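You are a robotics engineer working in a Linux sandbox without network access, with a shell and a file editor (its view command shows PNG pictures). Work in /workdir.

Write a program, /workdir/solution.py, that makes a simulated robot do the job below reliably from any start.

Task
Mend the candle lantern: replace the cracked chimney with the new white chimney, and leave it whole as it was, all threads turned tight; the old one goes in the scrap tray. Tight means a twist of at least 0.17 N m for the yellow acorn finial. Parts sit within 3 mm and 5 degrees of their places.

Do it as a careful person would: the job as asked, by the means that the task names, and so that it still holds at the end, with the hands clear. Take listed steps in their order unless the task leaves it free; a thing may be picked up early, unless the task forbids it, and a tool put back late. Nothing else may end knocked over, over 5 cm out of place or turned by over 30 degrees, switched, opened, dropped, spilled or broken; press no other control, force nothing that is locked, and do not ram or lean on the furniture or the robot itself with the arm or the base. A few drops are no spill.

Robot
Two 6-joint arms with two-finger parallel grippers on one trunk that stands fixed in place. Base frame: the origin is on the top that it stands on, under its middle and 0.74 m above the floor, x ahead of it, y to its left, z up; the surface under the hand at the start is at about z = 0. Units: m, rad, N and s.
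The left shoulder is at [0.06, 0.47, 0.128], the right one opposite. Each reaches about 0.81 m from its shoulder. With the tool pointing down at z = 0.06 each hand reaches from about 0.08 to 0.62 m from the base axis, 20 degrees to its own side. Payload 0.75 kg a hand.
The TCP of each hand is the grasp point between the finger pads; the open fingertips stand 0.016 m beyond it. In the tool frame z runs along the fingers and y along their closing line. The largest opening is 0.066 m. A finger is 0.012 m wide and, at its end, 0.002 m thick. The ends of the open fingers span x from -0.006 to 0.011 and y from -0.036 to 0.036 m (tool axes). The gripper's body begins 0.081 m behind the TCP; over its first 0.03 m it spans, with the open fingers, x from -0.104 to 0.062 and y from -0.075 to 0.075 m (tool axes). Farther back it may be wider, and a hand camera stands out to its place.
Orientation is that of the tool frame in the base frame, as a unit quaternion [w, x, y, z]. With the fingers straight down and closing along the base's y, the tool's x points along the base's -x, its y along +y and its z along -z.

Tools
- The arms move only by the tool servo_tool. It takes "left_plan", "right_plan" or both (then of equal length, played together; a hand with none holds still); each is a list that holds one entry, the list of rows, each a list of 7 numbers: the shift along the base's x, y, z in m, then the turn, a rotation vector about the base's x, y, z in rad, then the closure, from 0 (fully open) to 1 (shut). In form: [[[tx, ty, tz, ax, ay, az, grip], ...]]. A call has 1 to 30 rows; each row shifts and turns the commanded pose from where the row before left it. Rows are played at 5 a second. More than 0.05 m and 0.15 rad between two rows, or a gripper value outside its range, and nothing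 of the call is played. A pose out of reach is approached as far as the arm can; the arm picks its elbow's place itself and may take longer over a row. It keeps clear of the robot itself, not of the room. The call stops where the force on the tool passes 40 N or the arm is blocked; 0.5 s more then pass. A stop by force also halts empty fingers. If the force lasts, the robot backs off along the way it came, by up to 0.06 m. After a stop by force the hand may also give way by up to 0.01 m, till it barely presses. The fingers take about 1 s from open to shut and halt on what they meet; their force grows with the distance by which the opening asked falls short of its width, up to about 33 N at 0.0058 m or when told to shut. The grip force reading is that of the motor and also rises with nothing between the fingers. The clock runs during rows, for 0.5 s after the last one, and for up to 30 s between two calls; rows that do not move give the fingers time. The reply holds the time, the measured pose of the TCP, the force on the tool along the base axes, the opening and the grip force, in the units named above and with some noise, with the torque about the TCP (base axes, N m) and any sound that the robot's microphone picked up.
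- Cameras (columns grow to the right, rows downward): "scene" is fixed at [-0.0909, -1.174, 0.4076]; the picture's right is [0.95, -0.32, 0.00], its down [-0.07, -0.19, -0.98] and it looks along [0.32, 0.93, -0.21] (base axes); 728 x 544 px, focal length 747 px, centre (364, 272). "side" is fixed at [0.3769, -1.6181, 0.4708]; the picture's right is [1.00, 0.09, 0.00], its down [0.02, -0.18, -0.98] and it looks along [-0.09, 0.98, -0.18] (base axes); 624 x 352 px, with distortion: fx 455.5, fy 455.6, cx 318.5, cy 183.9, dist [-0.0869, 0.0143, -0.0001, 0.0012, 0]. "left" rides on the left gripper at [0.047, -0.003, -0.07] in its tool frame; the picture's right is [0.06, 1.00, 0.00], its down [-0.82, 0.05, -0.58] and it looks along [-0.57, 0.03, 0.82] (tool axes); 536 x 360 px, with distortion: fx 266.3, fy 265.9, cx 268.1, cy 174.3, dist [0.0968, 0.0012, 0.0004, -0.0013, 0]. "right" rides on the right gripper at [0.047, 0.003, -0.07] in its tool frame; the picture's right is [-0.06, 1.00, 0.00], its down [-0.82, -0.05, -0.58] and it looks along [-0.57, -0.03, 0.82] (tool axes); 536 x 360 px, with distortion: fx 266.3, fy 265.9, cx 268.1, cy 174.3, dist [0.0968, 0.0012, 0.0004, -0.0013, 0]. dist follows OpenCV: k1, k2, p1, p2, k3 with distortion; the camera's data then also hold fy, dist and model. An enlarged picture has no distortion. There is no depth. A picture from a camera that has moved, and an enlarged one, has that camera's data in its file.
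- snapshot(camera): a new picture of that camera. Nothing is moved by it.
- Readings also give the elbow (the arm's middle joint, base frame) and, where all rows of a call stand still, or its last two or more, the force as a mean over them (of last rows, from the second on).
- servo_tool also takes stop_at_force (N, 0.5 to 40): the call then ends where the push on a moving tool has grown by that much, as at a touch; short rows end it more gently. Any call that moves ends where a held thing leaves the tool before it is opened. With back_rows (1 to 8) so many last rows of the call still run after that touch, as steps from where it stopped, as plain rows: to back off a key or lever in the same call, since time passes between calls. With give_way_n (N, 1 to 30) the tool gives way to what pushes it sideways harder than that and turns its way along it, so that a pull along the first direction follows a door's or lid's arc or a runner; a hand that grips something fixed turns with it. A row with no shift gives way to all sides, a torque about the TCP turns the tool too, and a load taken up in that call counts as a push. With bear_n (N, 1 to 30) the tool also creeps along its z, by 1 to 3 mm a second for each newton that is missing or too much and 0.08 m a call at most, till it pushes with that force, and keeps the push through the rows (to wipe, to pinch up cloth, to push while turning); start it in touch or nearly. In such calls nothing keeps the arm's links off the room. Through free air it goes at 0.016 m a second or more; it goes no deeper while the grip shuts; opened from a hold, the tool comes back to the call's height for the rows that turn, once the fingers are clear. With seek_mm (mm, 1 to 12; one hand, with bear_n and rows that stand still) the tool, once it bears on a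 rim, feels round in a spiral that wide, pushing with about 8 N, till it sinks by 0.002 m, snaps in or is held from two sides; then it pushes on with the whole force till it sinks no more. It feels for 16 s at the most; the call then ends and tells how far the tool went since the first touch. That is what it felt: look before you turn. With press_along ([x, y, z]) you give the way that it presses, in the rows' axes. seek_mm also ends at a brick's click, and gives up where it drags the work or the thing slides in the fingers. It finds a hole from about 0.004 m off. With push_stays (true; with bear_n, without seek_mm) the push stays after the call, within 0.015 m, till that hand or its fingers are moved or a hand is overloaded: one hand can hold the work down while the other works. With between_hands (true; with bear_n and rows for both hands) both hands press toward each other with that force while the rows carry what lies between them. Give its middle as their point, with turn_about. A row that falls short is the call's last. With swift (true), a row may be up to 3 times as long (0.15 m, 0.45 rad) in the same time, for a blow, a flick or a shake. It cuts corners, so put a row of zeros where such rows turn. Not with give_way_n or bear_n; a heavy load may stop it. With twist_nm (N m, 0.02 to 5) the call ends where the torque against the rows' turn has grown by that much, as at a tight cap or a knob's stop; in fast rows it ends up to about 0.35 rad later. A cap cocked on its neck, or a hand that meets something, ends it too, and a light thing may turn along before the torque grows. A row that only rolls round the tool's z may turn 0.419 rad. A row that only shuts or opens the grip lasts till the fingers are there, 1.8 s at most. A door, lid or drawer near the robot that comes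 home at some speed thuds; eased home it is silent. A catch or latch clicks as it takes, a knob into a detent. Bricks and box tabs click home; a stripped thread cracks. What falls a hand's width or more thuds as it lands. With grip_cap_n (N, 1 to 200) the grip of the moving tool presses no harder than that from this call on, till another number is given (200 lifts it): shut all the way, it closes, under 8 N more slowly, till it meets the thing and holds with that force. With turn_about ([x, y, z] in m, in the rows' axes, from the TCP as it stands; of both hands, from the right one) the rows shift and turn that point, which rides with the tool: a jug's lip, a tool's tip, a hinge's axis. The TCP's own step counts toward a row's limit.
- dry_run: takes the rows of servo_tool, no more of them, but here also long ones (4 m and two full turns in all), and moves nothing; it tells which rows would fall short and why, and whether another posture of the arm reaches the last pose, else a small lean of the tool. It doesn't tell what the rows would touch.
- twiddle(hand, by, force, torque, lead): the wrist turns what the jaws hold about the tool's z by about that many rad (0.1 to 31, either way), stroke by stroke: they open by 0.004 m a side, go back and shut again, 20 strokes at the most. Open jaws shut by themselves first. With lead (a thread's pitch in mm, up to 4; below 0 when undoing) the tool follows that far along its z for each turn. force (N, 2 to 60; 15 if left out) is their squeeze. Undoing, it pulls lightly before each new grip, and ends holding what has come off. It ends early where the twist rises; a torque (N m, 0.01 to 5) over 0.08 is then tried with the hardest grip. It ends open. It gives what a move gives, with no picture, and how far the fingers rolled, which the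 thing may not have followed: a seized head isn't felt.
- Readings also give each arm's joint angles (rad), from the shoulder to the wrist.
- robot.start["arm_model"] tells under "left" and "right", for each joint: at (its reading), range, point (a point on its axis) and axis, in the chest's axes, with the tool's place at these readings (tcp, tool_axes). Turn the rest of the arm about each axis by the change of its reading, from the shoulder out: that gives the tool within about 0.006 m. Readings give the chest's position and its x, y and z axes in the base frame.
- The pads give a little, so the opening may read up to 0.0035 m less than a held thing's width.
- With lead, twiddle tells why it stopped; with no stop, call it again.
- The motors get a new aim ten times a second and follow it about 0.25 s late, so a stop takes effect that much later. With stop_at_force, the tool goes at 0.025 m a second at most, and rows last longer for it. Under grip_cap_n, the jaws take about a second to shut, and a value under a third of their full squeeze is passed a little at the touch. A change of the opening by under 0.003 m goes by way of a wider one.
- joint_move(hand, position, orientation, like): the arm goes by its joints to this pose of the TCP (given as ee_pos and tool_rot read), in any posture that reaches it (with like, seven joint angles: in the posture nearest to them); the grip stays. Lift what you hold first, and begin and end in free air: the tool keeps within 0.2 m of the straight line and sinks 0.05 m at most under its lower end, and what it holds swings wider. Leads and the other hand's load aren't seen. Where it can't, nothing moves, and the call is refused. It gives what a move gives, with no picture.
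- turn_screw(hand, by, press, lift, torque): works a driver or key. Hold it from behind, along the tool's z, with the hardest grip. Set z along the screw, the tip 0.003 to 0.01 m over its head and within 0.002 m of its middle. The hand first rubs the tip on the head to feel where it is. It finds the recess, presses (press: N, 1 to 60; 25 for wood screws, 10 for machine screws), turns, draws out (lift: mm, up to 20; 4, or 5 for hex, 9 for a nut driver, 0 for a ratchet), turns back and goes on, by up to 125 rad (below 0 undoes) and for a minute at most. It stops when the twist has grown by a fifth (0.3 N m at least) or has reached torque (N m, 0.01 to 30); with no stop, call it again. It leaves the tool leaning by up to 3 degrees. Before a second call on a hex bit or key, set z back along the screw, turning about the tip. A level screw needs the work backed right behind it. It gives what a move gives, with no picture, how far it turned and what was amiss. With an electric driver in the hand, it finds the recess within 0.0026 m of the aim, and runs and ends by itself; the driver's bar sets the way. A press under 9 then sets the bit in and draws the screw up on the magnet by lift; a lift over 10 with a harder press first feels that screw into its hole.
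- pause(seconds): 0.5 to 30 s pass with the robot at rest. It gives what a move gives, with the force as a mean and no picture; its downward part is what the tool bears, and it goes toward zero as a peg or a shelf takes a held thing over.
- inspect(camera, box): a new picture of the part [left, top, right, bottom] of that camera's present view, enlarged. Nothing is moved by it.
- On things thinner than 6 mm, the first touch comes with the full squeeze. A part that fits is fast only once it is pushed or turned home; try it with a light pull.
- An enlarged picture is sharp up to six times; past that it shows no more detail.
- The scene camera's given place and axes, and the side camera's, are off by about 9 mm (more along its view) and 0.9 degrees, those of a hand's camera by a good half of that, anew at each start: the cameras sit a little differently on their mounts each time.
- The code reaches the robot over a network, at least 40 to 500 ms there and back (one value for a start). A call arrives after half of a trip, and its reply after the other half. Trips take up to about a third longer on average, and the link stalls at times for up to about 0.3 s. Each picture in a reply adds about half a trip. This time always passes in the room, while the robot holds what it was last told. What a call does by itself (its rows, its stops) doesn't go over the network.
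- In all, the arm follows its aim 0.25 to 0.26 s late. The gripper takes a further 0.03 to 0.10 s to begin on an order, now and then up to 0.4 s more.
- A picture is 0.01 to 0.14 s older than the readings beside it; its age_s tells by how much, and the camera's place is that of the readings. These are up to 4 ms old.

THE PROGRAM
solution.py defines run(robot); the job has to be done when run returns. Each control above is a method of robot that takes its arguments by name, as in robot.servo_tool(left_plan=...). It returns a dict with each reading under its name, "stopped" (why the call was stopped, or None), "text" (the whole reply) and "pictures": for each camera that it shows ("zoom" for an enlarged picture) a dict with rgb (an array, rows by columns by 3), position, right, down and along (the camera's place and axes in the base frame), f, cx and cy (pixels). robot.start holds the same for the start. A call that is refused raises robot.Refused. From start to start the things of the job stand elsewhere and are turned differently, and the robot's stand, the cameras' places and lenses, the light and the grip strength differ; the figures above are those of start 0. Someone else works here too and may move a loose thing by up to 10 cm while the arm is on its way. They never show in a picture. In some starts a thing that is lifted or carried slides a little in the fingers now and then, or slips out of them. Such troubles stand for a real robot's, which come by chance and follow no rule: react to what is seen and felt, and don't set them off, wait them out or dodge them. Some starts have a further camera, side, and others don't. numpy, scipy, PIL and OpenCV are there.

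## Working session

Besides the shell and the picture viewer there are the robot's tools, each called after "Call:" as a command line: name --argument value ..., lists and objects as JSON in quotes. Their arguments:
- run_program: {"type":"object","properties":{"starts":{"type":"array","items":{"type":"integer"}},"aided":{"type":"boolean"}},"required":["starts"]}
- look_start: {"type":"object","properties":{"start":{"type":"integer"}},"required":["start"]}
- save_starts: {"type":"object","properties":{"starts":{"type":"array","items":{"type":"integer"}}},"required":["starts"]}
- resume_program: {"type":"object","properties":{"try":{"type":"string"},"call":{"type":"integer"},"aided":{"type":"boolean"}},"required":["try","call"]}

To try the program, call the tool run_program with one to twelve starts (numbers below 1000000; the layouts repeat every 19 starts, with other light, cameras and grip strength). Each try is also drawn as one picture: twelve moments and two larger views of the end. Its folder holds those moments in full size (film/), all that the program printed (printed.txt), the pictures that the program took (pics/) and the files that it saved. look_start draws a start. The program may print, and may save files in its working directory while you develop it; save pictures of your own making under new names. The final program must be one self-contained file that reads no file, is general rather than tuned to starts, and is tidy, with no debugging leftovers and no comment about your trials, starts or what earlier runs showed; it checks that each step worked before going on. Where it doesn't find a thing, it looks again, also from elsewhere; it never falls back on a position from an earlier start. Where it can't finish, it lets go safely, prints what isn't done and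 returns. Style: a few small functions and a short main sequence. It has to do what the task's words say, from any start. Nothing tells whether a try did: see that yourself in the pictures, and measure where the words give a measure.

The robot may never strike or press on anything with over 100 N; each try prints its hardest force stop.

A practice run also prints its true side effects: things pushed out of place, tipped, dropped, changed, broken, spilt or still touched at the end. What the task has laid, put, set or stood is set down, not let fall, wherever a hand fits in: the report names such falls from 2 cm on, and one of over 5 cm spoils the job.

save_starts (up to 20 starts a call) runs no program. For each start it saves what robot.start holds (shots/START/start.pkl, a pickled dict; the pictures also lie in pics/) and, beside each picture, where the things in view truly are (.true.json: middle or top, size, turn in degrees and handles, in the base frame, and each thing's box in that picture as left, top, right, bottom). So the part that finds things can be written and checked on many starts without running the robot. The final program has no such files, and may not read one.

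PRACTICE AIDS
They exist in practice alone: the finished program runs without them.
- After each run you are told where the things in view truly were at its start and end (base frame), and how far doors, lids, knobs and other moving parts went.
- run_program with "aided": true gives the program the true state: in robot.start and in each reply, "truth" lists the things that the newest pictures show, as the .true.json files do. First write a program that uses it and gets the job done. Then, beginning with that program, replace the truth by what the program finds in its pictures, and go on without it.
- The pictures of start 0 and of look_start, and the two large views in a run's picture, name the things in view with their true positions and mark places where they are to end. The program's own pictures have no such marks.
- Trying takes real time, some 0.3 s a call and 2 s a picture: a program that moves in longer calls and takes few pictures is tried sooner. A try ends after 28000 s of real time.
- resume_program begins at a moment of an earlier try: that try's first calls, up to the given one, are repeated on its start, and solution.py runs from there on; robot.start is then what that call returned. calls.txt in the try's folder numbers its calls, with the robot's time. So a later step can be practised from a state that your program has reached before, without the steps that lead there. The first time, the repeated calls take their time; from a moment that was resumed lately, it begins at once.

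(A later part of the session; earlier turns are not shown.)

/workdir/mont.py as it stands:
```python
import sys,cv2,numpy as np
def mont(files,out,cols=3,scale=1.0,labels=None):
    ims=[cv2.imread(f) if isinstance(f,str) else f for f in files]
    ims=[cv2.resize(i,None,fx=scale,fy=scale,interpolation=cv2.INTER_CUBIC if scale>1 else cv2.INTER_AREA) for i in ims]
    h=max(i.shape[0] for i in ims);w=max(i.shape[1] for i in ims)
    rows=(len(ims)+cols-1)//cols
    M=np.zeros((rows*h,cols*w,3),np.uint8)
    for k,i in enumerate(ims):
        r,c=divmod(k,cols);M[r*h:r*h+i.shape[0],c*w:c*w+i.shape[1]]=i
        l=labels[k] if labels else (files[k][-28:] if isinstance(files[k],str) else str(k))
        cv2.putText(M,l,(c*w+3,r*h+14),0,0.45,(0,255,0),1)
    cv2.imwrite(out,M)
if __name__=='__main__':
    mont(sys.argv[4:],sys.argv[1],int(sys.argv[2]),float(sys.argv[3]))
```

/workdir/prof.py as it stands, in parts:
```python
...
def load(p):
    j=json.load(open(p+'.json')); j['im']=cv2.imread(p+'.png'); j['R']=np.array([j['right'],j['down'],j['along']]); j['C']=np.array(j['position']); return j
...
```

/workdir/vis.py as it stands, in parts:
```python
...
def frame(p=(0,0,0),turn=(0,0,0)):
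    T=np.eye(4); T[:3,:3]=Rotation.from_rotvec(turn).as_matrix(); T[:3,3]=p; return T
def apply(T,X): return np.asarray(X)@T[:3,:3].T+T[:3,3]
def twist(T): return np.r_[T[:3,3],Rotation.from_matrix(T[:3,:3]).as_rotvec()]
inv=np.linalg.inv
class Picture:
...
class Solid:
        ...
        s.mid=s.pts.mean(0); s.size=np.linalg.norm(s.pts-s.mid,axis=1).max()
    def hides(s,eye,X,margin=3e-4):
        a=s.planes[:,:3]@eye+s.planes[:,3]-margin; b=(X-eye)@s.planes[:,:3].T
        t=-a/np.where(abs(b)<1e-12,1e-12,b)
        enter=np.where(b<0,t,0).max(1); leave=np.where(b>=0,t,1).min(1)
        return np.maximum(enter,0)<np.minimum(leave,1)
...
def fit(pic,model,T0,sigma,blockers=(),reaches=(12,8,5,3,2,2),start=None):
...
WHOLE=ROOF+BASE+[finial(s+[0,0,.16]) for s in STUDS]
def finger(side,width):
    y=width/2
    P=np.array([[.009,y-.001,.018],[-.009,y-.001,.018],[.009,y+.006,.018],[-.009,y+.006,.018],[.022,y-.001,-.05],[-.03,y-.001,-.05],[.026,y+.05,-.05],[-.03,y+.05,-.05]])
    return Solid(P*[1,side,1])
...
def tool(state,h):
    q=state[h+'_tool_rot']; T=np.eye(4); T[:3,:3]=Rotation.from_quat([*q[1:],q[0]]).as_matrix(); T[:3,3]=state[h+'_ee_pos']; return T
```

Call:
run_program --starts '[2,6,11,13]' --aided true

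```text
start 2: the program ran to its end; ended at 81 s after 66 calls; force stops 0; side effects: none; picture: runs/004_start2/film.png
truly, at the start (base frame, m): black candle lantern middle [0.234, -0.001, 0.084], turned -72.0 degrees; white chimney middle [0.386, 0.05, 0.062], turned 11.0 degrees; round lantern roof middle [0.234, -0.001, 0.189], turned -72.0 degrees; yellow acorn finial middle [0.293, 0.019, 0.175], turned -72.0 degrees; yellow acorn finial middle [0.188, 0.041, 0.175], turned -72.0 degrees; yellow acorn finial middle [0.221, -0.061, 0.175], turned -72.0 degrees; cracked chimney middle [0.234, -0.001, 0.086], turned -72.0 degrees; scrap tray top [0.325, -0.34, 0.004], turned -90.0 degrees; black sheep head middle [0.26, 0.192, 0.041], turned -90.0 degrees; wooden crow middle [0.35, 0.174, 0.041], turned -90.0 degrees; scrap tray middle [0.325, -0.34, 0.015], turned -90.0 degrees; red drilled plinth middle [0.335, 0.35, 0.02], turned -90.0 degrees; leaflet middle [0.601, -0.105, 0.133], turned -94.0 degrees
truly, at the end (base frame, m): black candle lantern middle [0.234, -0.001, 0.084], turned -72.0 degrees; white chimney middle [0.386, 0.05, 0.062], turned 11.0 degrees; round lantern roof middle [0.234, -0.001, 0.189], turned -72.0 degrees; yellow acorn finial middle [0.293, 0.019, 0.175], turned -72.0 degrees; yellow acorn finial middle [0.188, 0.041, 0.175], turned -72.0 degrees; yellow acorn finial middle [0.221, -0.061, 0.175], turned -72.0 degrees; cracked chimney middle [0.234, -0.001, 0.086], turned -72.0 degrees; scrap tray top [0.325, -0.34, 0.004], turned -90.0 degrees; black dowel leg middle [0.301, 0.514, 0.048], turned -90.0 degrees; black dowel leg middle [0.301, 0.566, 0.048], turned -90.0 degrees; woolly sheep body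 middle [0.405, 0.545, 0.03], turned -90.0 degrees; red drilled plinth middle [0.335, 0.35, 0.02], turned -90.0 degrees; scrap tray middle [0.325, -0.34, 0.015], turned -90.0 degrees; finished sample sheep middle [0.565, 0.37, 0.097], turned -102.0 degrees; wooden crow middle [0.35, 0.174, 0.041], turned -90.0 degrees; black sheep head middle [0.26, 0.192, 0.041], turned -90.0 degrees
oto left [0.2021 0.0854 0.27  ] err mm [-1.5797 -0.6049 -0.4   ] deg [-0.02  0.09 -0.02] F [3.3, -7.3, 4.3] stop None t 30.8 1.5
goto left [0.3094 0.1446 0.27  ] err mm [-2.2895  2.0303  5.3   ] deg [-0.93  1.31  0.21] F [-5.2, 6.5, -5.2] stop None t 33.3 1.8
goto left [0.1674 0.1792 0.27  ] err mm [ 2.8739 -2.5086 -2.    ] deg [ 1.11 -0.21 -0.48] F [3.1, -5.9, 4.7] stop None t 35.7 1.6
goto left [0.1674 0.1792 0.2   ] err mm [-0.5261  0.4914  0.3   ] deg [ 0.31 -0.36 -0.07] F [2.1, -6.4, 1.3] stop None t 37.4 1.2
goto left [0.1674 0.1792 0.3   ] err mm [-2.3261  1.6914  1.5   ] deg [-0.54 -0.18  0.25] F [-1.7, 5.0, -4.2] stop None t 39.4 1.4
goto left [0.33 0.45 0.31] err mm [ 0.9 -0.4  1.6] deg [-0.34 -0.11 -0.34] F [-3.8, 0.3, -4.2] stop None t 42.8 2.3
goto right [ 0.1922 -0.1137  0.29  ] err mm [-0.8774 -0.8712 -1.7   ] deg [0.06 0.32 0.15] F [-2.7, -7.5, -5.4] stop None t 51.6 2.7
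goto right [ 0.22   -0.0387  0.27  ] err mm [ 0.9958  1.3244 -1.1   ] deg [-0.25 -0.04  0.15] F [-3.0, -11.4, -7.1] stop None t 53.4 1.2
goto right [ 0.22   -0.0387  0.27  ] err mm [1.1958 0.5244 0.    ] deg [-0.5  -0.37  0.01] F [-1.4, -3.5, -2.1] stop None t 55.7 1.5
goto right [ 0.22   -0.0387  0.27  ] err mm [-0.7042  1.3244 -0.8   ] deg [-0.74 -0.51 -0.1 ] F [-0.4, -0.8, -0.8] stop None t 58.2 1.7
goto right [ 0.22   -0.0387  0.27  ] err mm [-1.2042 -1.6756  2.2   ] deg [-1.02  1.67 -0.12] F [-2.1, -6.3, -3.3] stop None t 62.4 2.9
goto right [ 0.22   -0.0387  0.27  ] err mm [ 1.7958  2.9244 -7.5   ] deg [-0.98 -0.4   0.25] F [3.7, 9.4, 4.3] stop None t 64.5 1.7
goto right [ 0.2026 -0.0856  0.27  ] err mm [-1.4124 -2.3978  5.3   ] deg [ 0.37 -0.28 -0.12] F [-3.0, -7.6, -6.2] stop None t 66.4 1.0
goto right [ 0.2026 -0.0856  0.27  ] err mm [ 0.1876  2.3022 -1.5   ] deg [-0.05  0.22 -0.12] F [3.7, 8.5, 4.3] stop None t 68.5 1.4
goto right [ 0.3098 -0.1449  0.27  ] err mm [-2.8402 -3.8844  5.    ] deg [0.42 1.36 0.21] F [-5.8, -6.3, -5.1] stop None t 71.1 1.8
goto right [ 0.1678 -0.1794  0.27  ] err mm [ 3.4711  2.4577 -2.2   ] deg [-1.07 -0.47  0.15] F [2.6, 7.3, 3.7] stop None t 73.7 1.7
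goto right [ 0.1678 -0.1794  0.2   ] err mm [ 0.7711 -0.5423  1.2   ] deg [-0.34 -0.52 -0.01] F [2.8, 7.0, 2.2] stop None t 75.4 1.0
goto right [ 0.1678 -0.1794  0.3   ] err mm [-3.1289 -1.7423  0.9   ] deg [ 0.6   0.14 -0.01] F [-1.9, -5.3, -5.2] stop None t 77.5 1.2
goto right [ 0.33 -0.45  0.31] err mm [-1.2  2.   0.6] deg [-0.11  0.23 -0.11] F [-5.4, -0.5, -6.2] stop None t 80.9 1.9

start 6: the program ran to its end; ended at 69 s after 66 calls; force stops 0; side effects: none; picture: runs/004_start6/film.png
truly, at the start (base frame, m): black candle lantern middle [0.182, -0.002, 0.084], turned -114.0 degrees; white chimney middle [0.362, 0.114, 0.062], turned -107.0 degrees; round lantern roof middle [0.182, -0.002, 0.189], turned -114.0 degrees; yellow acorn finial middle [0.238, -0.027, 0.175], turned -114.0 degrees; yellow acorn finial middle [0.175, 0.06, 0.175], turned -114.0 degrees; yellow acorn finial middle [0.132, -0.038, 0.175], turned -114.0 degrees; cracked chimney middle [0.182, -0.002, 0.086], turned -114.0 degrees; scrap tray top [0.26, -0.249, 0.004], turned -144.0 degrees; finished sample sheep middle [0.515, 0.42, 0.097], turned -102.0 degrees; woolly sheep body middle [0.355, 0.595, 0.03], turned -90.0 degrees; black dowel leg middle [0.251, 0.564, 0.048], turned -90.0 degrees; red drilled plinth middle [0.285, 0.4, 0.02], turned -90.0 degrees; scrap tray middle [0.26, -0.249, 0.015], turned -144.0 degrees; black dowel leg middle [0.251, 0.616, 0.048], turned -90.0 degrees; black dowel leg middle [0.199, 0.564, 0.048], turned -90.0 degrees; leaflet middle [0.532, -0.072, 0.133], turned -89.0 degrees
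truly, at the end (base frame, m): black candle lantern middle [0.182, -0.002, 0.084], turned -114.0 degrees; white chimney middle [0.362, 0.114, 0.062], turned -107.0 degrees; round lantern roof middle [0.182, -0.002, 0.189], turned -114.0 degrees; yellow acorn finial middle [0.238, -0.027, 0.175], turned -114.0 degrees; yellow acorn finial middle [0.175, 0.06, 0.175], turned -114.0 degrees; yellow acorn finial middle [0.132, -0.038, 0.175], turned -114.0 degrees; cracked chimney middle [0.182, -0.002, 0.086], turned -114.0 degrees; scrap tray top [0.26, -0.249, 0.004], turned -144.0 degrees; black dowel leg middle [0.251, 0.564, 0.048], turned -90.0 degrees; red drilled plinth middle [0.285, 0.4, 0.02], turned -90.0 degrees; black dowel leg middle [0.199, 0.564, 0.048], turned -90.0 degrees; finished sample sheep middle [0.515, 0.42, 0.097], turned -102.0 degrees; woolly sheep body middle [0.355, 0.595, 0.03], turned -90.0 degrees; black dowel leg middle [0.251, 0.616, 0.048], turned -90.0 degrees; wooden crow middle [0.3, 0.224, 0.041], turned -90.0 degrees; black sheep head middle [0.21, 0.242, 0.041], turned -90.0 degrees
 24.2 1.1
goto left [0.1595 0.0851 0.27  ] err mm [-0.3775 -0.8363 -5.4   ] deg [1.24 0.4  0.18] F [2.5, -8.3, 3.8] stop None t 26.1 1.6
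goto left [0.2688 0.1317 0.27  ] err mm [-2.9695  1.5767  3.7   ] deg [-0.83  1.77  0.21] F [-5.4, 5.7, -4.5] stop None t 28.3 1.7
goto left [0.1345 0.182  0.27  ] err mm [ 1.6475 -0.5544  1.1   ] deg [ 1.21 -0.5  -0.43] F [0.8, -5.6, 3.9] stop None t 30.4 1.6
goto left [0.1345 0.182  0.2   ] err mm [-0.8525  1.2456  0.5   ] deg [ 0.36 -0.28 -0.11] F [0.7, -7.5, 3.3] stop None t 31.8 1.1
goto left [0.1345 0.182  0.3   ] err mm [ 0.1475  0.6456 -0.4   ] deg [-0.66  0.08  0.05] F [-1.1, 5.8, -5.4] stop None t 33.5 1.2
goto left [0.33 0.45 0.31] err mm [-0.4 -2.3  0.8] deg [0.11 0.23 0.11] F [-3.0, 0.5, -5.2] stop None t 36.7 2.5
goto right [ 0.1517 -0.1181  0.29  ] err mm [-1.9296 -4.1807 -1.2   ] deg [ 0.2   0.3  -0.66] F [-1.3, -5.7, -4.4] stop None t 44.1 2.4
goto right [ 0.1719 -0.0407  0.27  ] err mm [2.9901 1.9064 0.4   ] deg [-0.43 -0.19 -0.09] F [-1.8, -10.0, -5.6] stop None t 45.5 1.1
goto right [ 0.1719 -0.0407  0.27  ] err mm [-0.2099  3.2064 -7.8   ] deg [-1.02 -0.2   0.36] F [2.4, 7.8, 2.5] stop None t 47.4 1.3
goto right [ 0.1719 -0.0407  0.27  ] err mm [-1.1099 -0.2936 -3.    ] deg [-1.18 -0.87  0.24] F [0.1, 0.1, -4.4] stop None t 49.4 1.6
goto right [ 0.1719 -0.0407  0.27  ] err mm [-1.6099 -2.9936  9.4   ] deg [-1.22  2.26 -0.55] F [-2.8, -8.9, -5.8] stop None t 53.3 2.4
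goto right [ 0.1719 -0.0407  0.27  ] err mm [ 2.6901  2.8064 -7.7   ] deg [-0.99 -0.04  0.39] F [1.8, 4.6, 0.0] stop None t 55.1 1.3
goto right [ 0.1593 -0.0891  0.27  ] err mm [-0.8972 -2.2105  6.4   ] deg [ 0.57 -0.34 -0.23] F [-1.6, -5.5, -5.1] stop None t 56.6 1.0
goto right [ 0.1593 -0.0891  0.27  ] err mm [-1.7972  0.8895 -1.1   ] deg [-0.49 -0.09  0.38] F [0.9, 7.1, 3.0] stop None t 58.4 1.1
goto right [ 0.2674 -0.1354  0.27  ] err mm [-0.629  -1.1534  3.3   ] deg [ 0.52  1.67 -0.27] F [-3.7, -5.0, -4.9] stop None t 60.7 1.4
goto right [ 0.1341 -0.1859  0.27  ] err mm [4.5282 1.4556 0.    ] deg [-1.05 -0.52  0.23] F [2.0, 4.8, 2.3] stop None t 62.8 1.6
goto right [ 0.1341 -0.1859  0.2   ] err mm [-2.2718 -0.9444  1.2   ] deg [-0.4  -0.6  -0.34] F [1.6, 5.3, 3.2] stop None t 64.3 1.0
goto right [ 0.1341 -0.1859  0.3   ] err mm [-1.9718 -2.4444  1.7   ] deg [ 0.73 -0.01  0.23] F [-2.3, -5.1, -4.6] stop None t 65.9 1.3
goto right [ 0.33 -0.45  0.31] err mm [-1.1  0.6  1.8] deg [0.23 0.23 0.34] F [-4.0, -0.5, -2.6] stop None t 69.0 2.0

start 11: the program ran to its end; ended at 100 s after 66 calls; force stops 0; side effects: none; picture: runs/004_start11/film.png
truly, at the start (base frame, m): black candle lantern middle [0.192, 0.008, 0.084], turned -99.0 degrees; white chimney middle [0.402, -0.21, 0.062], turned -94.0 degrees; round lantern roof middle [0.192, 0.008, 0.189], turned -99.0 degrees; yellow acorn finial middle [0.253, -0.002, 0.175], turned -99.0 degrees; yellow acorn finial middle [0.169, 0.065, 0.175], turned -99.0 degrees; yellow acorn finial middle [0.153, -0.041, 0.175], turned -99.0 degrees; cracked chimney middle [0.192, 0.008, 0.086], turned -99.0 degrees; scrap tray top [0.265, -0.217, 0.004], turned 172.0 degrees; black sheep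 head middle [0.26, 0.192, 0.041], turned -90.0 degrees; wooden crow middle [0.35, 0.174, 0.041], turned -90.0 degrees; scrap tray middle [0.265, -0.217, 0.015], turned 172.0 degrees; leaflet middle [0.614, -0.21, 0.133], turned -86.0 degrees; red drilled plinth middle [0.335, 0.35, 0.02], turned -90.0 degrees
truly, at the end (base frame, m): black candle lantern middle [0.192, 0.008, 0.084], turned -99.0 degrees; white chimney middle [0.402, -0.21, 0.062], turned -94.0 degrees; round lantern roof middle [0.192, 0.008, 0.189], turned -99.0 degrees; yellow acorn finial middle [0.253, -0.002, 0.175], turned -99.0 degrees; yellow acorn finial middle [0.169, 0.065, 0.175], turned -99.0 degrees; yellow acorn finial middle [0.153, -0.041, 0.175], turned -99.0 degrees; cracked chimney middle [0.192, 0.008, 0.086], turned -99.0 degrees; scrap tray top [0.265, -0.217, 0.004], turned 172.0 degrees; black dowel leg middle [0.301, 0.514, 0.048], turned -90.0 degrees; black dowel leg middle [0.249, 0.514, 0.048], turned -90.0 degrees; black dowel leg middle [0.301, 0.566, 0.048], turned -90.0 degrees; black dowel leg middle [0.249, 0.566, 0.048], turned -90.0 degrees; red drilled plinth middle [0.335, 0.35, 0.02], turned -90.0 degrees; woolly sheep body middle [0.405, 0.545, 0.03], turned -90.0 degrees; finished sample sheep middle [0.565, 0.37, 0.097], turned -102.0 degrees; black sheep head middle [0.26, 0.192, 0.041], turned -90.0 degrees
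to left [0.1673 0.0945 0.27  ] err mm [ 0.3249 -1.1372 -0.3   ] deg [0.09 0.13 0.07] F [1.0, -7.2, 3.4] stop None t 38.1 1.7
goto left [0.2734 0.143  0.27  ] err mm [-1.4407  3.0914  2.7   ] deg [-0.65  1.61  0.18] F [-5.4, 6.8, -5.1] stop None t 41.2 1.9
goto left [0.1398 0.1907 0.27  ] err mm [ 3.197  -2.6896  0.1   ] deg [ 1.21 -0.48 -0.26] F [2.3, -6.4, 2.3] stop None t 44.4 1.9
goto left [0.1398 0.1907 0.2   ] err mm [-0.703   1.2104  1.1   ] deg [ 0.11 -0.23  0.06] F [1.9, -6.5, 2.5] stop None t 46.8 1.4
goto left [0.1398 0.1907 0.3   ] err mm [-0.203   2.5104 -0.3   ] deg [-0.18 -0.43  0.31] F [-1.4, 4.5, -6.0] stop None t 49.3 1.5
goto left [0.33 0.45 0.31] err mm [-2.5 -1.9 -0.9] deg [-0.11  0.11 -0.69] F [-5.0, 0.9, -4.2] stop None t 53.2 2.3
goto right [ 0.1601 -0.1077  0.29  ] err mm [-0.7575 -1.0294 -0.4   ] deg [ 0.09  0.07 -0.16] F [-1.7, -5.7, -4.1] stop None t 63.9 2.9
goto right [ 0.1814 -0.0306  0.27  ] err mm [-0.8525  0.7569 -0.7   ] deg [-0.14  0.18  0.07] F [-2.8, -8.8, -5.1] stop None t 66.2 1.4
goto right [ 0.1814 -0.0306  0.27  ] err mm [ 0.8475  0.0569 -0.3   ] deg [-0.49 -0.75  0.46] F [-3.1, -8.1, -5.3] stop None t 69.3 1.8
goto right [ 0.1814 -0.0306  0.27  ] err mm [-0.6525  0.2569  1.1   ] deg [-0.59 -0.32  0.04] F [-0.9, -6.8, -3.6] stop None t 72.2 1.7
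goto right [ 0.1814 -0.0306  0.27  ] err mm [-1.1525  0.2569 -0.7   ] deg [-1.13  1.37 -0.39] F [-2.7, -8.8, -5.5] stop None t 76.9 2.2
goto right [ 0.1814 -0.0306  0.27  ] err mm [ 2.3475  2.2569 -8.1   ] deg [-1.35 -0.31  0.23] F [3.1, 10.5, 5.1] stop None t 79.7 1.8
goto right [ 0.168  -0.0788  0.27  ] err mm [-0.0431  0.6529  5.6   ] deg [ 1.22 -0.39 -0.15] F [0.8, 2.5, 0.4] stop None t 81.9 1.2
goto right [ 0.168  -0.0788  0.27  ] err mm [-0.3431 -0.4471 -2.6   ] deg [-0.99  0.26 -0.08] F [2.9, 6.8, 3.3] stop None t 84.6 1.4
goto right [ 0.2788 -0.1282  0.27  ] err mm [-2.539  -2.6437  5.4   ] deg [0.89 1.86 0.24] F [-3.3, -5.7, -4.3] stop None t 87.6 1.6
goto right [ 0.1414 -0.1751  0.27  ] err mm [ 1.7756  1.645  -1.5   ] deg [-1.3  -0.56  0.23] F [2.4, 6.0, 4.2] stop None t 90.9 1.4
goto right [ 0.1414 -0.1751  0.2   ] err mm [-0.5244 -0.655   0.    ] deg [-0.18 -0.14 -0.25] F [1.7, 5.9, 1.2] stop None t 93.3 1.2
goto right [ 0.1414 -0.1751  0.3   ] err mm [-0.9244 -1.155   1.6   ] deg [ 0.37 -0.3  -0.09] F [-1.8, -5.4, -3.6] stop None t 95.8 1.4
goto right [ 0.33 -0.45  0.31] err mm [-0.6  1.3  0.9] deg [ 0.23 -0.23  0.46] F [-3.7, -0.3, -4.1] stop None t 100.0 2.8

start 13: the program ran to its end; ended at 82 s after 66 calls; force stops 0; side effects: none; picture: runs/004_start13/film.png
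truly, at the start (base frame, m): black candle lantern middle [0.222, 0.013, 0.084], turned -68.0 degrees; white chimney middle [0.398, -0.121, 0.062], turned 90.0 degrees; round lantern roof middle [0.222, 0.013, 0.189], turned -68.0 degrees; yellow acorn finial middle [0.279, 0.037, 0.175], turned -68.0 degrees; yellow acorn finial middle [0.173, 0.051, 0.175], turned -68.0 degrees; yellow acorn finial middle [0.214, -0.048, 0.175], turned -68.0 degrees; cracked chimney middle [0.222, 0.013, 0.086], turned -68.0 degrees; scrap tray top [0.275, -0.29, 0.004], turned -90.0 degrees; finished sample sheep middle [0.515, 0.42, 0.097], turned -102.0 degrees; woolly sheep body middle [0.355, 0.595, 0.03], turned -90.0 degrees; black dowel leg middle [0.251, 0.564, 0.048], turned -90.0 degrees; red drilled plinth middle [0.285, 0.4, 0.02], turned -90.0 degrees; scrap tray middle [0.275, -0.29, 0.015], turned -90.0 degrees; black dowel leg middle [0.199, 0.564, 0.048], turned -90.0 degrees; leaflet middle [0.571, -0.063, 0.133], turned -91.0 degrees; wooden crow middle [0.3, 0.224, 0.041], turned -90.0 degrees
truly, at the end (base frame, m): black candle lantern middle [0.222, 0.013, 0.084], turned -68.0 degrees; white chimney middle [0.398, -0.121, 0.062], turned 90.0 degrees; round lantern roof middle [0.222, 0.013, 0.189], turned -68.0 degrees; yellow acorn finial middle [0.279, 0.037, 0.175], turned -68.0 degrees; yellow acorn finial middle [0.173, 0.051, 0.175], turned -68.0 degrees; yellow acorn finial middle [0.214, -0.048, 0.175], turned -68.0 degrees; cracked chimney middle [0.222, 0.013, 0.086], turned -68.0 degrees; scrap tray top [0.275, -0.29, 0.004], turned -90.0 degrees; red drilled plinth middle [0.285, 0.4, 0.02], turned -90.0 degrees; black dowel leg middle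 [0.251, 0.564, 0.048], turned -90.0 degrees; black dowel leg middle [0.199, 0.564, 0.048], turned -90.0 degrees; finished sample sheep middle [0.515, 0.42, 0.097], turned -102.0 degrees; woolly sheep body middle [0.355, 0.595, 0.03], turned -90.0 degrees; wooden crow middle [0.3, 0.224, 0.041], turned -90.0 degrees; scrap tray middle [0.275, -0.29, 0.015], turned -90.0 degrees; black sheep head middle [0.21, 0.242, 0.041], turned -90.0 degrees
 left [0.1919 0.0978 0.27  ] err mm [-0.2297 -0.2279  1.6   ] deg [ 0.11 -0.04  0.25] F [3.0, -6.6, 3.4] stop None t 30.4 1.6
goto left [0.296  0.1534 0.27  ] err mm [-2.1216  3.7617  2.3   ] deg [-0.53  1.55 -0.1 ] F [-5.1, 6.1, -4.9] stop None t 33.0 1.9
goto left [0.1585 0.1921 0.27  ] err mm [ 2.7817 -4.6812  0.7   ] deg [ 0.99 -0.98  0.02] F [2.6, -6.0, 3.1] stop None t 35.5 1.5
goto left [0.1585 0.1921 0.2   ] err mm [-2.9183  2.5188  0.5   ] deg [ 0.32  0.05 -0.23] F [1.9, -6.0, 1.8] stop None t 37.4 1.3
goto left [0.1585 0.1921 0.3   ] err mm [-0.6183  1.7188 -0.6   ] deg [-0.25  0.04  0.11] F [-1.9, 5.1, -6.3] stop None t 39.4 1.4
goto left [0.33 0.45 0.31] err mm [-1.2 -0.9  0.8] deg [-0.11  0.   -0.34] F [-5.6, 0.2, -4.2] stop None t 42.9 2.3
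goto right [ 0.1808 -0.1097  0.29  ] err mm [ 0.9623 -2.4753 -2.    ] deg [ 0.51  0.08 -0.26] F [-2.0, -7.8, -5.6] stop None t 51.9 2.4
goto right [ 0.2063 -0.0339  0.27  ] err mm [ 0.2228  1.2773 -0.6   ] deg [-0.45  0.24  0.24] F [-3.6, -9.7, -5.4] stop None t 53.7 1.2
goto right [ 0.2063 -0.0339  0.27  ] err mm [ 0.6228  2.4773 -3.7   ] deg [-0.6  -0.41  0.7 ] F [2.4, 7.8, 4.9] stop None t 56.2 1.7
goto right [ 0.2063 -0.0339  0.27  ] err mm [ 0.0228  0.5773 -3.1   ] deg [-1.18 -0.37 -0.31] F [-0.3, -1.2, -3.6] stop None t 58.6 1.8
goto right [ 0.2063 -0.0339  0.27  ] err mm [-0.9772 -1.3227  7.    ] deg [-1.    1.91 -0.56] F [-2.2, -7.5, -4.1] stop None t 62.9 2.7
goto right [ 0.2063 -0.0339  0.27  ] err mm [ 2.1228  2.6773 -9.3   ] deg [-1.24 -0.04  0.72] F [3.5, 12.7, 6.3] stop None t 65.2 1.4
goto right [ 0.1904 -0.0813  0.27  ] err mm [-1.2775 -1.218   7.3   ] deg [ 0.75 -0.23 -0.13] F [-0.6, -1.8, -2.9] stop None t 67.1 1.4
goto right [ 0.1904 -0.0813  0.27  ] err mm [-0.1775 -0.218  -2.6   ] deg [-0.42  0.21 -0.37] F [2.0, 7.5, 3.5] stop None t 69.4 1.5
goto right [ 0.2994 -0.1372  0.27  ] err mm [-1.1284 -2.9273  5.2   ] deg [0.9  1.47 0.15] F [-4.7, -6.0, -5.4] stop None t 72.0 1.7
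goto right [ 0.1586 -0.1761  0.27  ] err mm [ 1.3219  2.5912 -1.    ] deg [-1.29 -0.36  0.15] F [2.3, 6.4, 3.6] stop None t 74.5 1.5
goto right [ 0.1586 -0.1761  0.2   ] err mm [-1.4781 -2.3088  0.4   ] deg [-0.15 -0.39  0.15] F [1.2, 6.7, 2.4] stop None t 76.3 1.1
goto right [ 0.1586 -0.1761  0.3   ] err mm [ 0.9219 -1.0088  0.1   ] deg [ 0.57 -0.01 -0.42] F [-1.4, -4.7, -5.2] stop None t 78.4 0.8
goto right [ 0.33 -0.45  0.31] err mm [-1.1  3.1  1.2] deg [ 0.11 -0.11  0.34] F [-3.7, -1.2, -4.1] stop None t 81.9 2.0
```

```bash
cd /workdir; sed -i 's/def hides(s,eye,X,margin=3e-4)/def hides(s,eye,X,margin=-2e-4)/; s/^FINIAL=.*/FINIAL=[(11.5,1.2),(12.35,2),(12.35,17.5),(8.9,25.5),(2,30.8)]/' vis.py; cat > t1.py <<'E'
import pickle,time,sys
from vis import *
from mont import mont
D=[]
for n in (2,6,11,13):
  log=pickle.load(open(f'runs/004_start{n}/log.pkl','rb'))
  print('start',n)
  for l in log:
    if l['tag']!='lan': continue
    h=l['cam']
    t=[t for t in l['truth'] if t['name']=='round lantern roof'][0]
    L=frame([*t['centre'][:2],0],[0,0,np.radians(t['yaw'])])
    pic=Picture(l['pic']); Tt=tool(l['state'],h)
    bl=[(finger(s,l['state'][h+'_grip_width']),inv(pic.pose)@Tt) for s in(1,-1)]
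    T0=inv(pic.pose)@L
    T,q,E,H=fit(pic,WHOLE,T0,[.03]*3+[.1]*3,bl,(30,20,12,8,5,3,2,2))
    cam=L@inv(T); true=cam@inv(pic.pose)@Tt
    if n in(2,6): print(h[0],'%.2f'%q,'dp',((true[:3,3]-Tt[:3,3])*1e3).round(1),'dr',np.degrees(twist(true@inv(Tt))[3:]).round(1),l['state'][h+'_joint angles'])
    D.append(dict(n=n,h=h,q=q,cam=cam,read=pic.pose,Tt=Tt,st=l['state'],H=H,L=L))
pickle.dump(D,open('cal.pkl','wb'))
for n in (11,13):
  for h in('left','right'):
    e=np.array([np.r_[(d['cam']@inv(d['read'])@d['Tt']-d['Tt'])[:3,3]*1e3,np.degrees(twist(d['cam']@inv(d['read']))[3:]),d['q']] for d in D if d['n']==n and d['h']==h]); print(n,h,np.median(e,0).round(1),e.std(0).round(1))
E
python3 t1.py
```

```text
start 2
l 0.85 dp [10.2 -4.7 -9.8] dr [ 0.9 -2.7 -0.4] [1.218, 0.091, 0.0, 1.258, 0.003, 1.785, 0.002]
l 0.90 dp [  8.8  -5.6 -10.2] dr [ 0.8 -2.6 -0.1] [1.218, 0.401, 0.0, 0.874, 0.003, 1.866, 0.002]
l 0.90 dp [ 9.5 -1.1 -9.8] dr [ 0.9 -2.7  0.1] [1.218, 0.426, 0.0, 0.824, -0.009, 1.901, 0.689]
l 0.86 dp [ 7.   2.8 -9.8] dr [ 1.1 -2.8 -0. ] [1.22, 0.428, 0.0, 0.845, -0.014, 1.888, 1.398]
l 0.89 dp [  5.3  -7.7 -10.9] dr [ 0.6 -2.4  0.3] [1.206, 0.433, 0.0, 0.801, 0.026, 1.937, -0.592]
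l 0.90 dp [  8.3  -5.6 -10.3] dr [ 0.8 -2.7 -0.1] [1.215, 0.435, 0.0, 0.846, -0.005, 1.881, -0.01]
l 0.79 dp [  7.4  -2.9 -11.2] dr [ 0.9 -2.7 -0.1] [1.218, 0.433, 0.0, 0.831, -0.007, 2.171, 0.0]
l 0.81 dp [10.2 -7.3 -8.9] dr [ 0.7 -2.8 -0.6] [1.222, -0.023, 0.0, 1.491, 0.0, 1.375, 0.003]
l 0.84 dp [  4.2  -5.9 -11.4] dr [ 1.3 -2.1  0.1] [0.904, 0.187, 0.0, 1.171, 0.028, 1.785, -1.136]
l 0.90 dp [11.2 -3.2 -9.6] dr [ 0.9 -2.8 -0.7] [1.218, -0.134, 0.0, 1.592, -0.012, 1.703, -0.009]
l 0.82 dp [11.8 -3.7 -9.9] dr [ 1.2 -2.7 -1.5] [1.222, -0.157, 0.0, 1.84, -0.007, 1.463, 0.003]
l 0.91 dp [11.2 -3.4 -9.1] dr [ 0.9 -2.7 -0.3] [1.222, -0.152, 0.0, 1.496, 0.0, 1.789, 0.007]
r 0.86 dp [ -0.6 -13.5   8.8] dr [-0.6  2.5  0.2] [1.215, 0.093, 0.0, 1.255, 0.005, 1.798, -0.003]
r 0.81 dp [  0.7 -13.3   8.7] dr [-0.6  2.5  0.4] [1.215, 0.419, 0.0, 0.843, -0.003, 1.883, -0.003]
r 0.83 dp [ -2.7 -11.3   9.1] dr [-0.5  2.3  0.2] [1.216, 0.421, 0.0, 0.838, -0.009, 1.89, 0.698]
r 0.93 dp [-3.9 -8.5  8.7] dr [-0.6  2.1  0.1] [1.223, 0.421, 0.0, 0.841, -0.01, 1.888, 1.403]
r 0.83 dp [  3.9 -12.6   9. ] dr [-0.7  2.6  0.5] [1.208, 0.429, 0.0, 0.817, 0.021, 1.922, -0.6]
r 0.82 dp [  0.6 -13.1   8.9] dr [-0.6  2.5  0.3] [1.22, 0.429, 0.0, 0.85, -0.012, 1.878, -0.005]
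r 0.82 dp [  1.6 -11.5  11.7] dr [-0.5  2.6  0.3] [1.216, 0.428, 0.0, 0.836, -0.002, 2.171, 0.002]
r 0.81 dp [ -0.9 -14.6   4.7] dr [-0.4  2.4  0. ] [1.216, -0.014, 0.0, 1.482, 0.003, 1.377, 0.002]
r 0.87 dp [  4.8 -10.9   9. ] dr [0.1 2.9 0.6] [0.904, 0.185, 0.0, 1.175, 0.023, 1.791, -1.152]
r 0.82 dp [ -1.7 -13.9   8.9] dr [-0.6  2.6 -0.1] [1.216, -0.136, 0.0, 1.592, -0.014, 1.702, -0.003]
r 0.85 dp [ -1.5 -13.5   8.5] dr [-0.6  2.6 -0.4] [1.218, -0.157, 0.0, 1.836, -0.01, 1.464, 0.003]
r 0.86 dp [ -1.7 -14.    8.7] dr [-0.6  2.6  0.2] [1.22, -0.154, 0.0, 1.497, 0.005, 1.789, 0.005]
start 6
l 0.86 dp [ -4.4 -12.9  -4.1] dr [-2.4 -0.6 -0.2] [1.319, 0.045, 0.0, 1.306, 0.002, 1.789, 0.003]
l 0.89 dp [ -5.1 -13.3  -3.8] dr [-2.5 -0.6 -0.2] [1.321, 0.342, 0.0, 0.97, 0.002, 1.827, 0.0]
l 0.91 dp [ -1.4 -10.3  -4.3] dr [-2.5 -0.7 -0.3] [1.321, 0.36, 0.0, 0.93, -0.007, 1.857, 0.696]
l 0.89 dp [-0.5 -6.2 -4.4] dr [-2.7 -0.6 -0.3] [1.319, 0.36, 0.0, 0.948, -0.009, 1.845, 1.4]
l 0.84 dp [ -8.7 -13.5  -4.3] dr [-2.4 -0.6 -0.3] [1.312, 0.361, 0.0, 0.92, 0.021, 1.881, -0.59]
l 0.88 dp [ -4.9 -13.3  -4.2] dr [-2.5 -0.6 -0.2] [1.316, 0.361, 0.0, 0.935, -0.007, 1.854, -0.014]
l 0.83 dp [ -5.4 -10.9  -8.3] dr [-2.4 -0.6 -0.2] [1.318, 0.372, 0.0, 0.935, -0.005, 2.124, -0.002]
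l 0.84 dp [ -4.4 -15.    0.1] dr [-2.3 -0.6 -0.3] [1.318, -0.049, 0.0, 1.532, 0.002, 1.381, 0.003]
l 0.87 dp [ -6.1 -12.3  -5.4] dr [-2.1 -1.3 -0.6] [1.005, 0.14, 0.0, 1.241, 0.035, 1.765, -1.133]
l 0.89 dp [ -4.6 -12.3  -4. ] dr [-2.4 -0.6 -0.3] [1.323, -0.182, 0.0, 1.628, -0.014, 1.712, -0.005]
l 0.79 dp [ -5.7 -13.4  -4.2] dr [-2.3 -0.6 -0.1] [1.323, -0.199, 0.0, 1.881, -0.005, 1.464, 0.003]
l 0.89 dp [ -4.3 -12.2  -3.4] dr [-2.3 -0.5 -0.2] [1.314, -0.188, 0.0, 1.539, 0.005, 1.782, -0.003]
r 0.83 dp [  9.8  -2.1 -17.8] dr [-2.5  0.2 -0.7] [1.314, 0.021, 0.0, 1.344, 0.005, 1.777, 0.01]
r 0.84 dp [ 10.3  -1.7 -18.1] dr [-2.5  0.2 -0.8] [1.312, 0.347, 0.0, 0.953, -0.005, 1.847, -0.003]
r 0.88 dp [ 13.4  -6.8 -17.9] dr [-3.   0.5 -1. ] [1.321, 0.349, 0.0, 0.979, -0.007, 1.829, 0.696]
r 0.27 dp [ 3.9 -3.4 -4.6] dr [-6.3  1.3 -5. ] [1.326, 0.34, 0.0, 0.977, -0.021, 1.841, 1.401]
r 0.81 dp [  4.4  -0.2 -18.1] dr [-2.1  0.3 -1. ] [1.302, 0.356, 0.0, 0.909, 0.035, 1.908, -0.595]
r 0.81 dp [  9.8  -1.9 -18.2] dr [-2.5  0.2 -0.7] [1.314, 0.353, 0.0, 0.97, -0.005, 1.836, -0.01]
r 0.81 dp [  8.5  -6.6 -17.1] dr [-2.5  0.  -0.8] [1.318, 0.351, 0.0, 0.955, -0.002, 2.126, 0.003]
r 0.78 dp [ 11.2   2.5 -18. ] dr [-2.3  0.4 -0.9] [1.321, -0.072, 0.0, 1.546, -0.002, 1.377, 0.0]
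r 0.86 dp [ -0.3  -0.1 -16.7] dr [-1.4  0.9 -1.6] [1.0, 0.133, 0.0, 1.251, 0.03, 1.763, -1.131]
r 0.82 dp [ 11.   -3.5 -17.5] dr [-2.5  0.3 -0.5] [1.312, -0.19, 0.0, 1.642, -0.016, 1.707, -0.01]
r 0.18 dp [  2.  -15.7   8.7] dr [-3.5  1.2 -1.2] [1.332, -0.213, 0.0, 1.894, -0.012, 1.466, 0.021]
r 0.80 dp [ 10.3  -3.  -17.3] dr [-2.6  0.3 -0.5] [1.318, -0.208, 0.0, 1.552, 0.003, 1.787, -0.002]
start 11
start 13
11 left [-2.1  1.8 -6.2  0.1  0.4 -1.7  0.9] [1.  1.3 0.4 0.3 0.2 0.2 0. ]
11 right [ 1.8  6.3  5.7  0.7 -1.9 -2.3  0.9] [1.  1.1 0.8 0.4 0.2 0.4 0. ]
13 left [-2.   2.8  4.2 -0.9  2.9 -1.8  0.9] [1.  1.4 0.3 0.4 0.4 0.3 0. ]
13 right [-4.   0.3  7.4 -0.1 -2.1  3.2  0.8] [1.2 2.5 0.3 0.2 0.4 0.2 0. ]
```

```bash
cd /workdir; cat > kin.py <<'E'
from vis import *
J6=[0,1,3,4,5,6]
class Chain:
    def __init__(s,start,h):
        m=start['arm_model'][h]
        chest=np.eye(4); chest[:3,:3]=np.array(start['chest axes']).T; chest[:3,3]=start['chest position']
        s.at=np.array(m['at'])[J6]; s.range=np.array(m['range'])[J6]
        s.point=apply(chest,np.array(m['point'])[J6]); s.axis=np.array(m['axis'])[J6]@chest[:3,:3].T; s.axis/=np.linalg.norm(s.axis,axis=1)[:,None]
        T=np.eye(4); T[:3,:3]=Rotation.from_matrix(np.array(m['tool_axes']).T).as_matrix(); T[:3,3]=m['tcp']; s.tool=chest@T
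    def fk(s,q):
        T=np.eye(4); P=[];A=[]
        for p,a,d in zip(s.point,s.axis,q-s.at):
            P.append(apply(T,p)); A.append(T[:3,:3]@a)
            T=T@frame(p,a*d)@frame(-p)
        return T@s.tool,np.array(P),np.array(A)
    def jac(s,q):
        T,P,A=s.fk(q); return np.c_[np.cross(A,T[:3,3]-P),A].T
    def ik(s,goal,q):
        q=q.copy()
        for _ in range(30):
            T=s.fk(q)[0]; e=np.r_[goal[:3,3]-T[:3,3],twist(goal@inv(T))[3:]]
            if abs(e).max()<1e-6: break
            J=s.jac(q); q+=np.linalg.solve(J.T@J+1e-6*np.eye(6),J.T@e)
        return q
E
cat > t2.py <<'E'
import pickle
from kin import *
from scipy.optimize import least_squares
D=pickle.load(open('cal.pkl','rb'))
for n in (2,6,11,13):
  st=pickle.load(open(f'shots/{n}/start.pkl','rb'))
  for h in('left','right'):
    ch=Chain(st,h); d=[x for x in D if x['n']==n and x['h']==h and x['q']>.6]
    for x in d: x['qr']=np.array(x['st'][h+'_joint angles'])[J6]; x['qq']=ch.ik(x['Tt'],x['qr'])
    mount=np.mean([inv(x['Tt'])@x['read'] for x in d],0)
    fkerr=np.array([(ch.fk(x['qr'])[0]-x['Tt'])[:3,3]*1e3 for x in d])
    def res(p,full=False):
        r=[]
        for x in d:
            q=x['qq']; Tt=ch.fk(q+p[:6])[0]
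            cam=frame(p[12:15],[0,0,p[15]])@Tt@frame(p[6:9],p[9:12])@inv(x['Tt'])@x['read']
            e=twist(inv(x['cam']@inv(x['read'])@x['Tt'])@cam@inv(x['read'])@x['Tt']); r.append(e/np.r_[[3e-4]*3,[.003]*3])
        if full: return np.array(r)*np.r_[[.3]*3,[.17]*3]
        return np.r_[np.ravel(r),p/np.r_[[.04]*6,[.005]*3,[.01]*3,[.0003]*3,.005]]
    s=least_squares(res,np.zeros(16),x_scale=.01)
    print(n,h[0],'dq',np.degrees(s.x[:6]).round(1),'mount',(s.x[6:9]*1e3).round(1),np.degrees(s.x[9:12]).round(1),'res',res(s.x,1).std(0).round(2),'fk',fkerr.std(0).round(2),fkerr.mean(0).round(2))
print(mount)
E
python3 t2.py
```

```text
2 l dq [ 0.9  0.2  0.3 -2.9 -0.3  0.3] mount [-5.2  3.6  8. ] [-0.1 -0.2 -0. ] res [0.48 0.34 0.4  0.05 0.15 0.17] fk [0.26 0.15 0.36] [ 0.1  -0.09  0.19]
2 r dq [-1.3 -0.3  0.1  1.9  1.9 -0.6] mount [ 6.2 -1.4 -7.1] [-0.3 -0.3 -0. ] res [0.62 0.56 0.35 0.06 0.08 0.16] fk [0.32 0.21 0.32] [ 0.08 -0.14  0.34]
6 l dq [ 1.1  0.  -0.3 -0.  -2.2 -0.1] mount [-5.9  0.5  6.2] [0.1 0.  0. ] res [0.46 0.48 0.44 0.06 0.07 0.13] fk [0.27 0.25 0.28] [0.1  0.18 0.2 ]
6 r dq [-0.9 -0.   0.3  0.   2.4  0.8] mount [-8.  -2.8 16.2] [ 0.5 -0.2  0. ] res [0.5  0.53 0.45 0.16 0.16 0.33] fk [0.2  0.2  0.28] [ 0.17  0.1  -0.02]
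11 l dq [-0.4 -0.   0.7  0.7 -0.  -1.6] mount [ 0.5 -2.8  3.1] [-0.3 -0.4  0.1] res [0.63 0.38 0.33 0.08 0.11 0.08] fk [0.19 0.22 0.25] [ 0.1   0.19 -0.1 ]
11 r dq [ 1.   0.   0.1 -2.1 -1.5  2.2] mount [-2.5 -0.1 -5.6] [-0.4  0.2  0.1] res [0.42 0.5  0.37 0.08 0.08 0.2 ] fk [0.25 0.21 0.23] [-0.01  0.05 -0.03]
13 l dq [-1.  -0.3  0.4  3.2  0.1 -1.7] mount [ 0.8  2.6 -3.7] [-0.2 -0.   0.1] res [0.46 0.54 0.56 0.2  0.17 0.19] fk [0.21 0.2  0.39] [ 0.05  0.15 -0.14]
13 r dq [ 0.7  0.1 -0.1 -1.7 -0.6 -3.2] mount [ 2.   4.6 -7.6] [ 0.3 -0.2 -0.2] res [0.43 0.41 0.31 0.08 0.09 0.13] fk [0.25 0.29 0.28] [-0.01  0.05 -0.09]
[[-0.0606 -0.8175 -0.5728  0.0466]
 [ 0.9982 -0.0496 -0.0349  0.0032]
 [ 0.0001 -0.5738  0.819  -0.0695]
 [ 0.      0.      0.      1.    ]]
```

```bash
cd /workdir; cat > t3.py <<'E'
import pickle
from vis import *
from mont import mont
ims=[]
for n in (2,6):
  log=pickle.load(open(f'runs/004_start{n}/log.pkl','rb'))
  for l in log:
    if l['tag'].startswith('finger') and l['cam']=='right' and len(ims)<6:
        im=(255*(l['pic']['rgb'][...,::-1]/255.)**.55).astype(np.uint8); ims.append(im)
mont(ims,'v/a.png',2,1.5)
E
python3 t3.py
```

```text
(no output)
```

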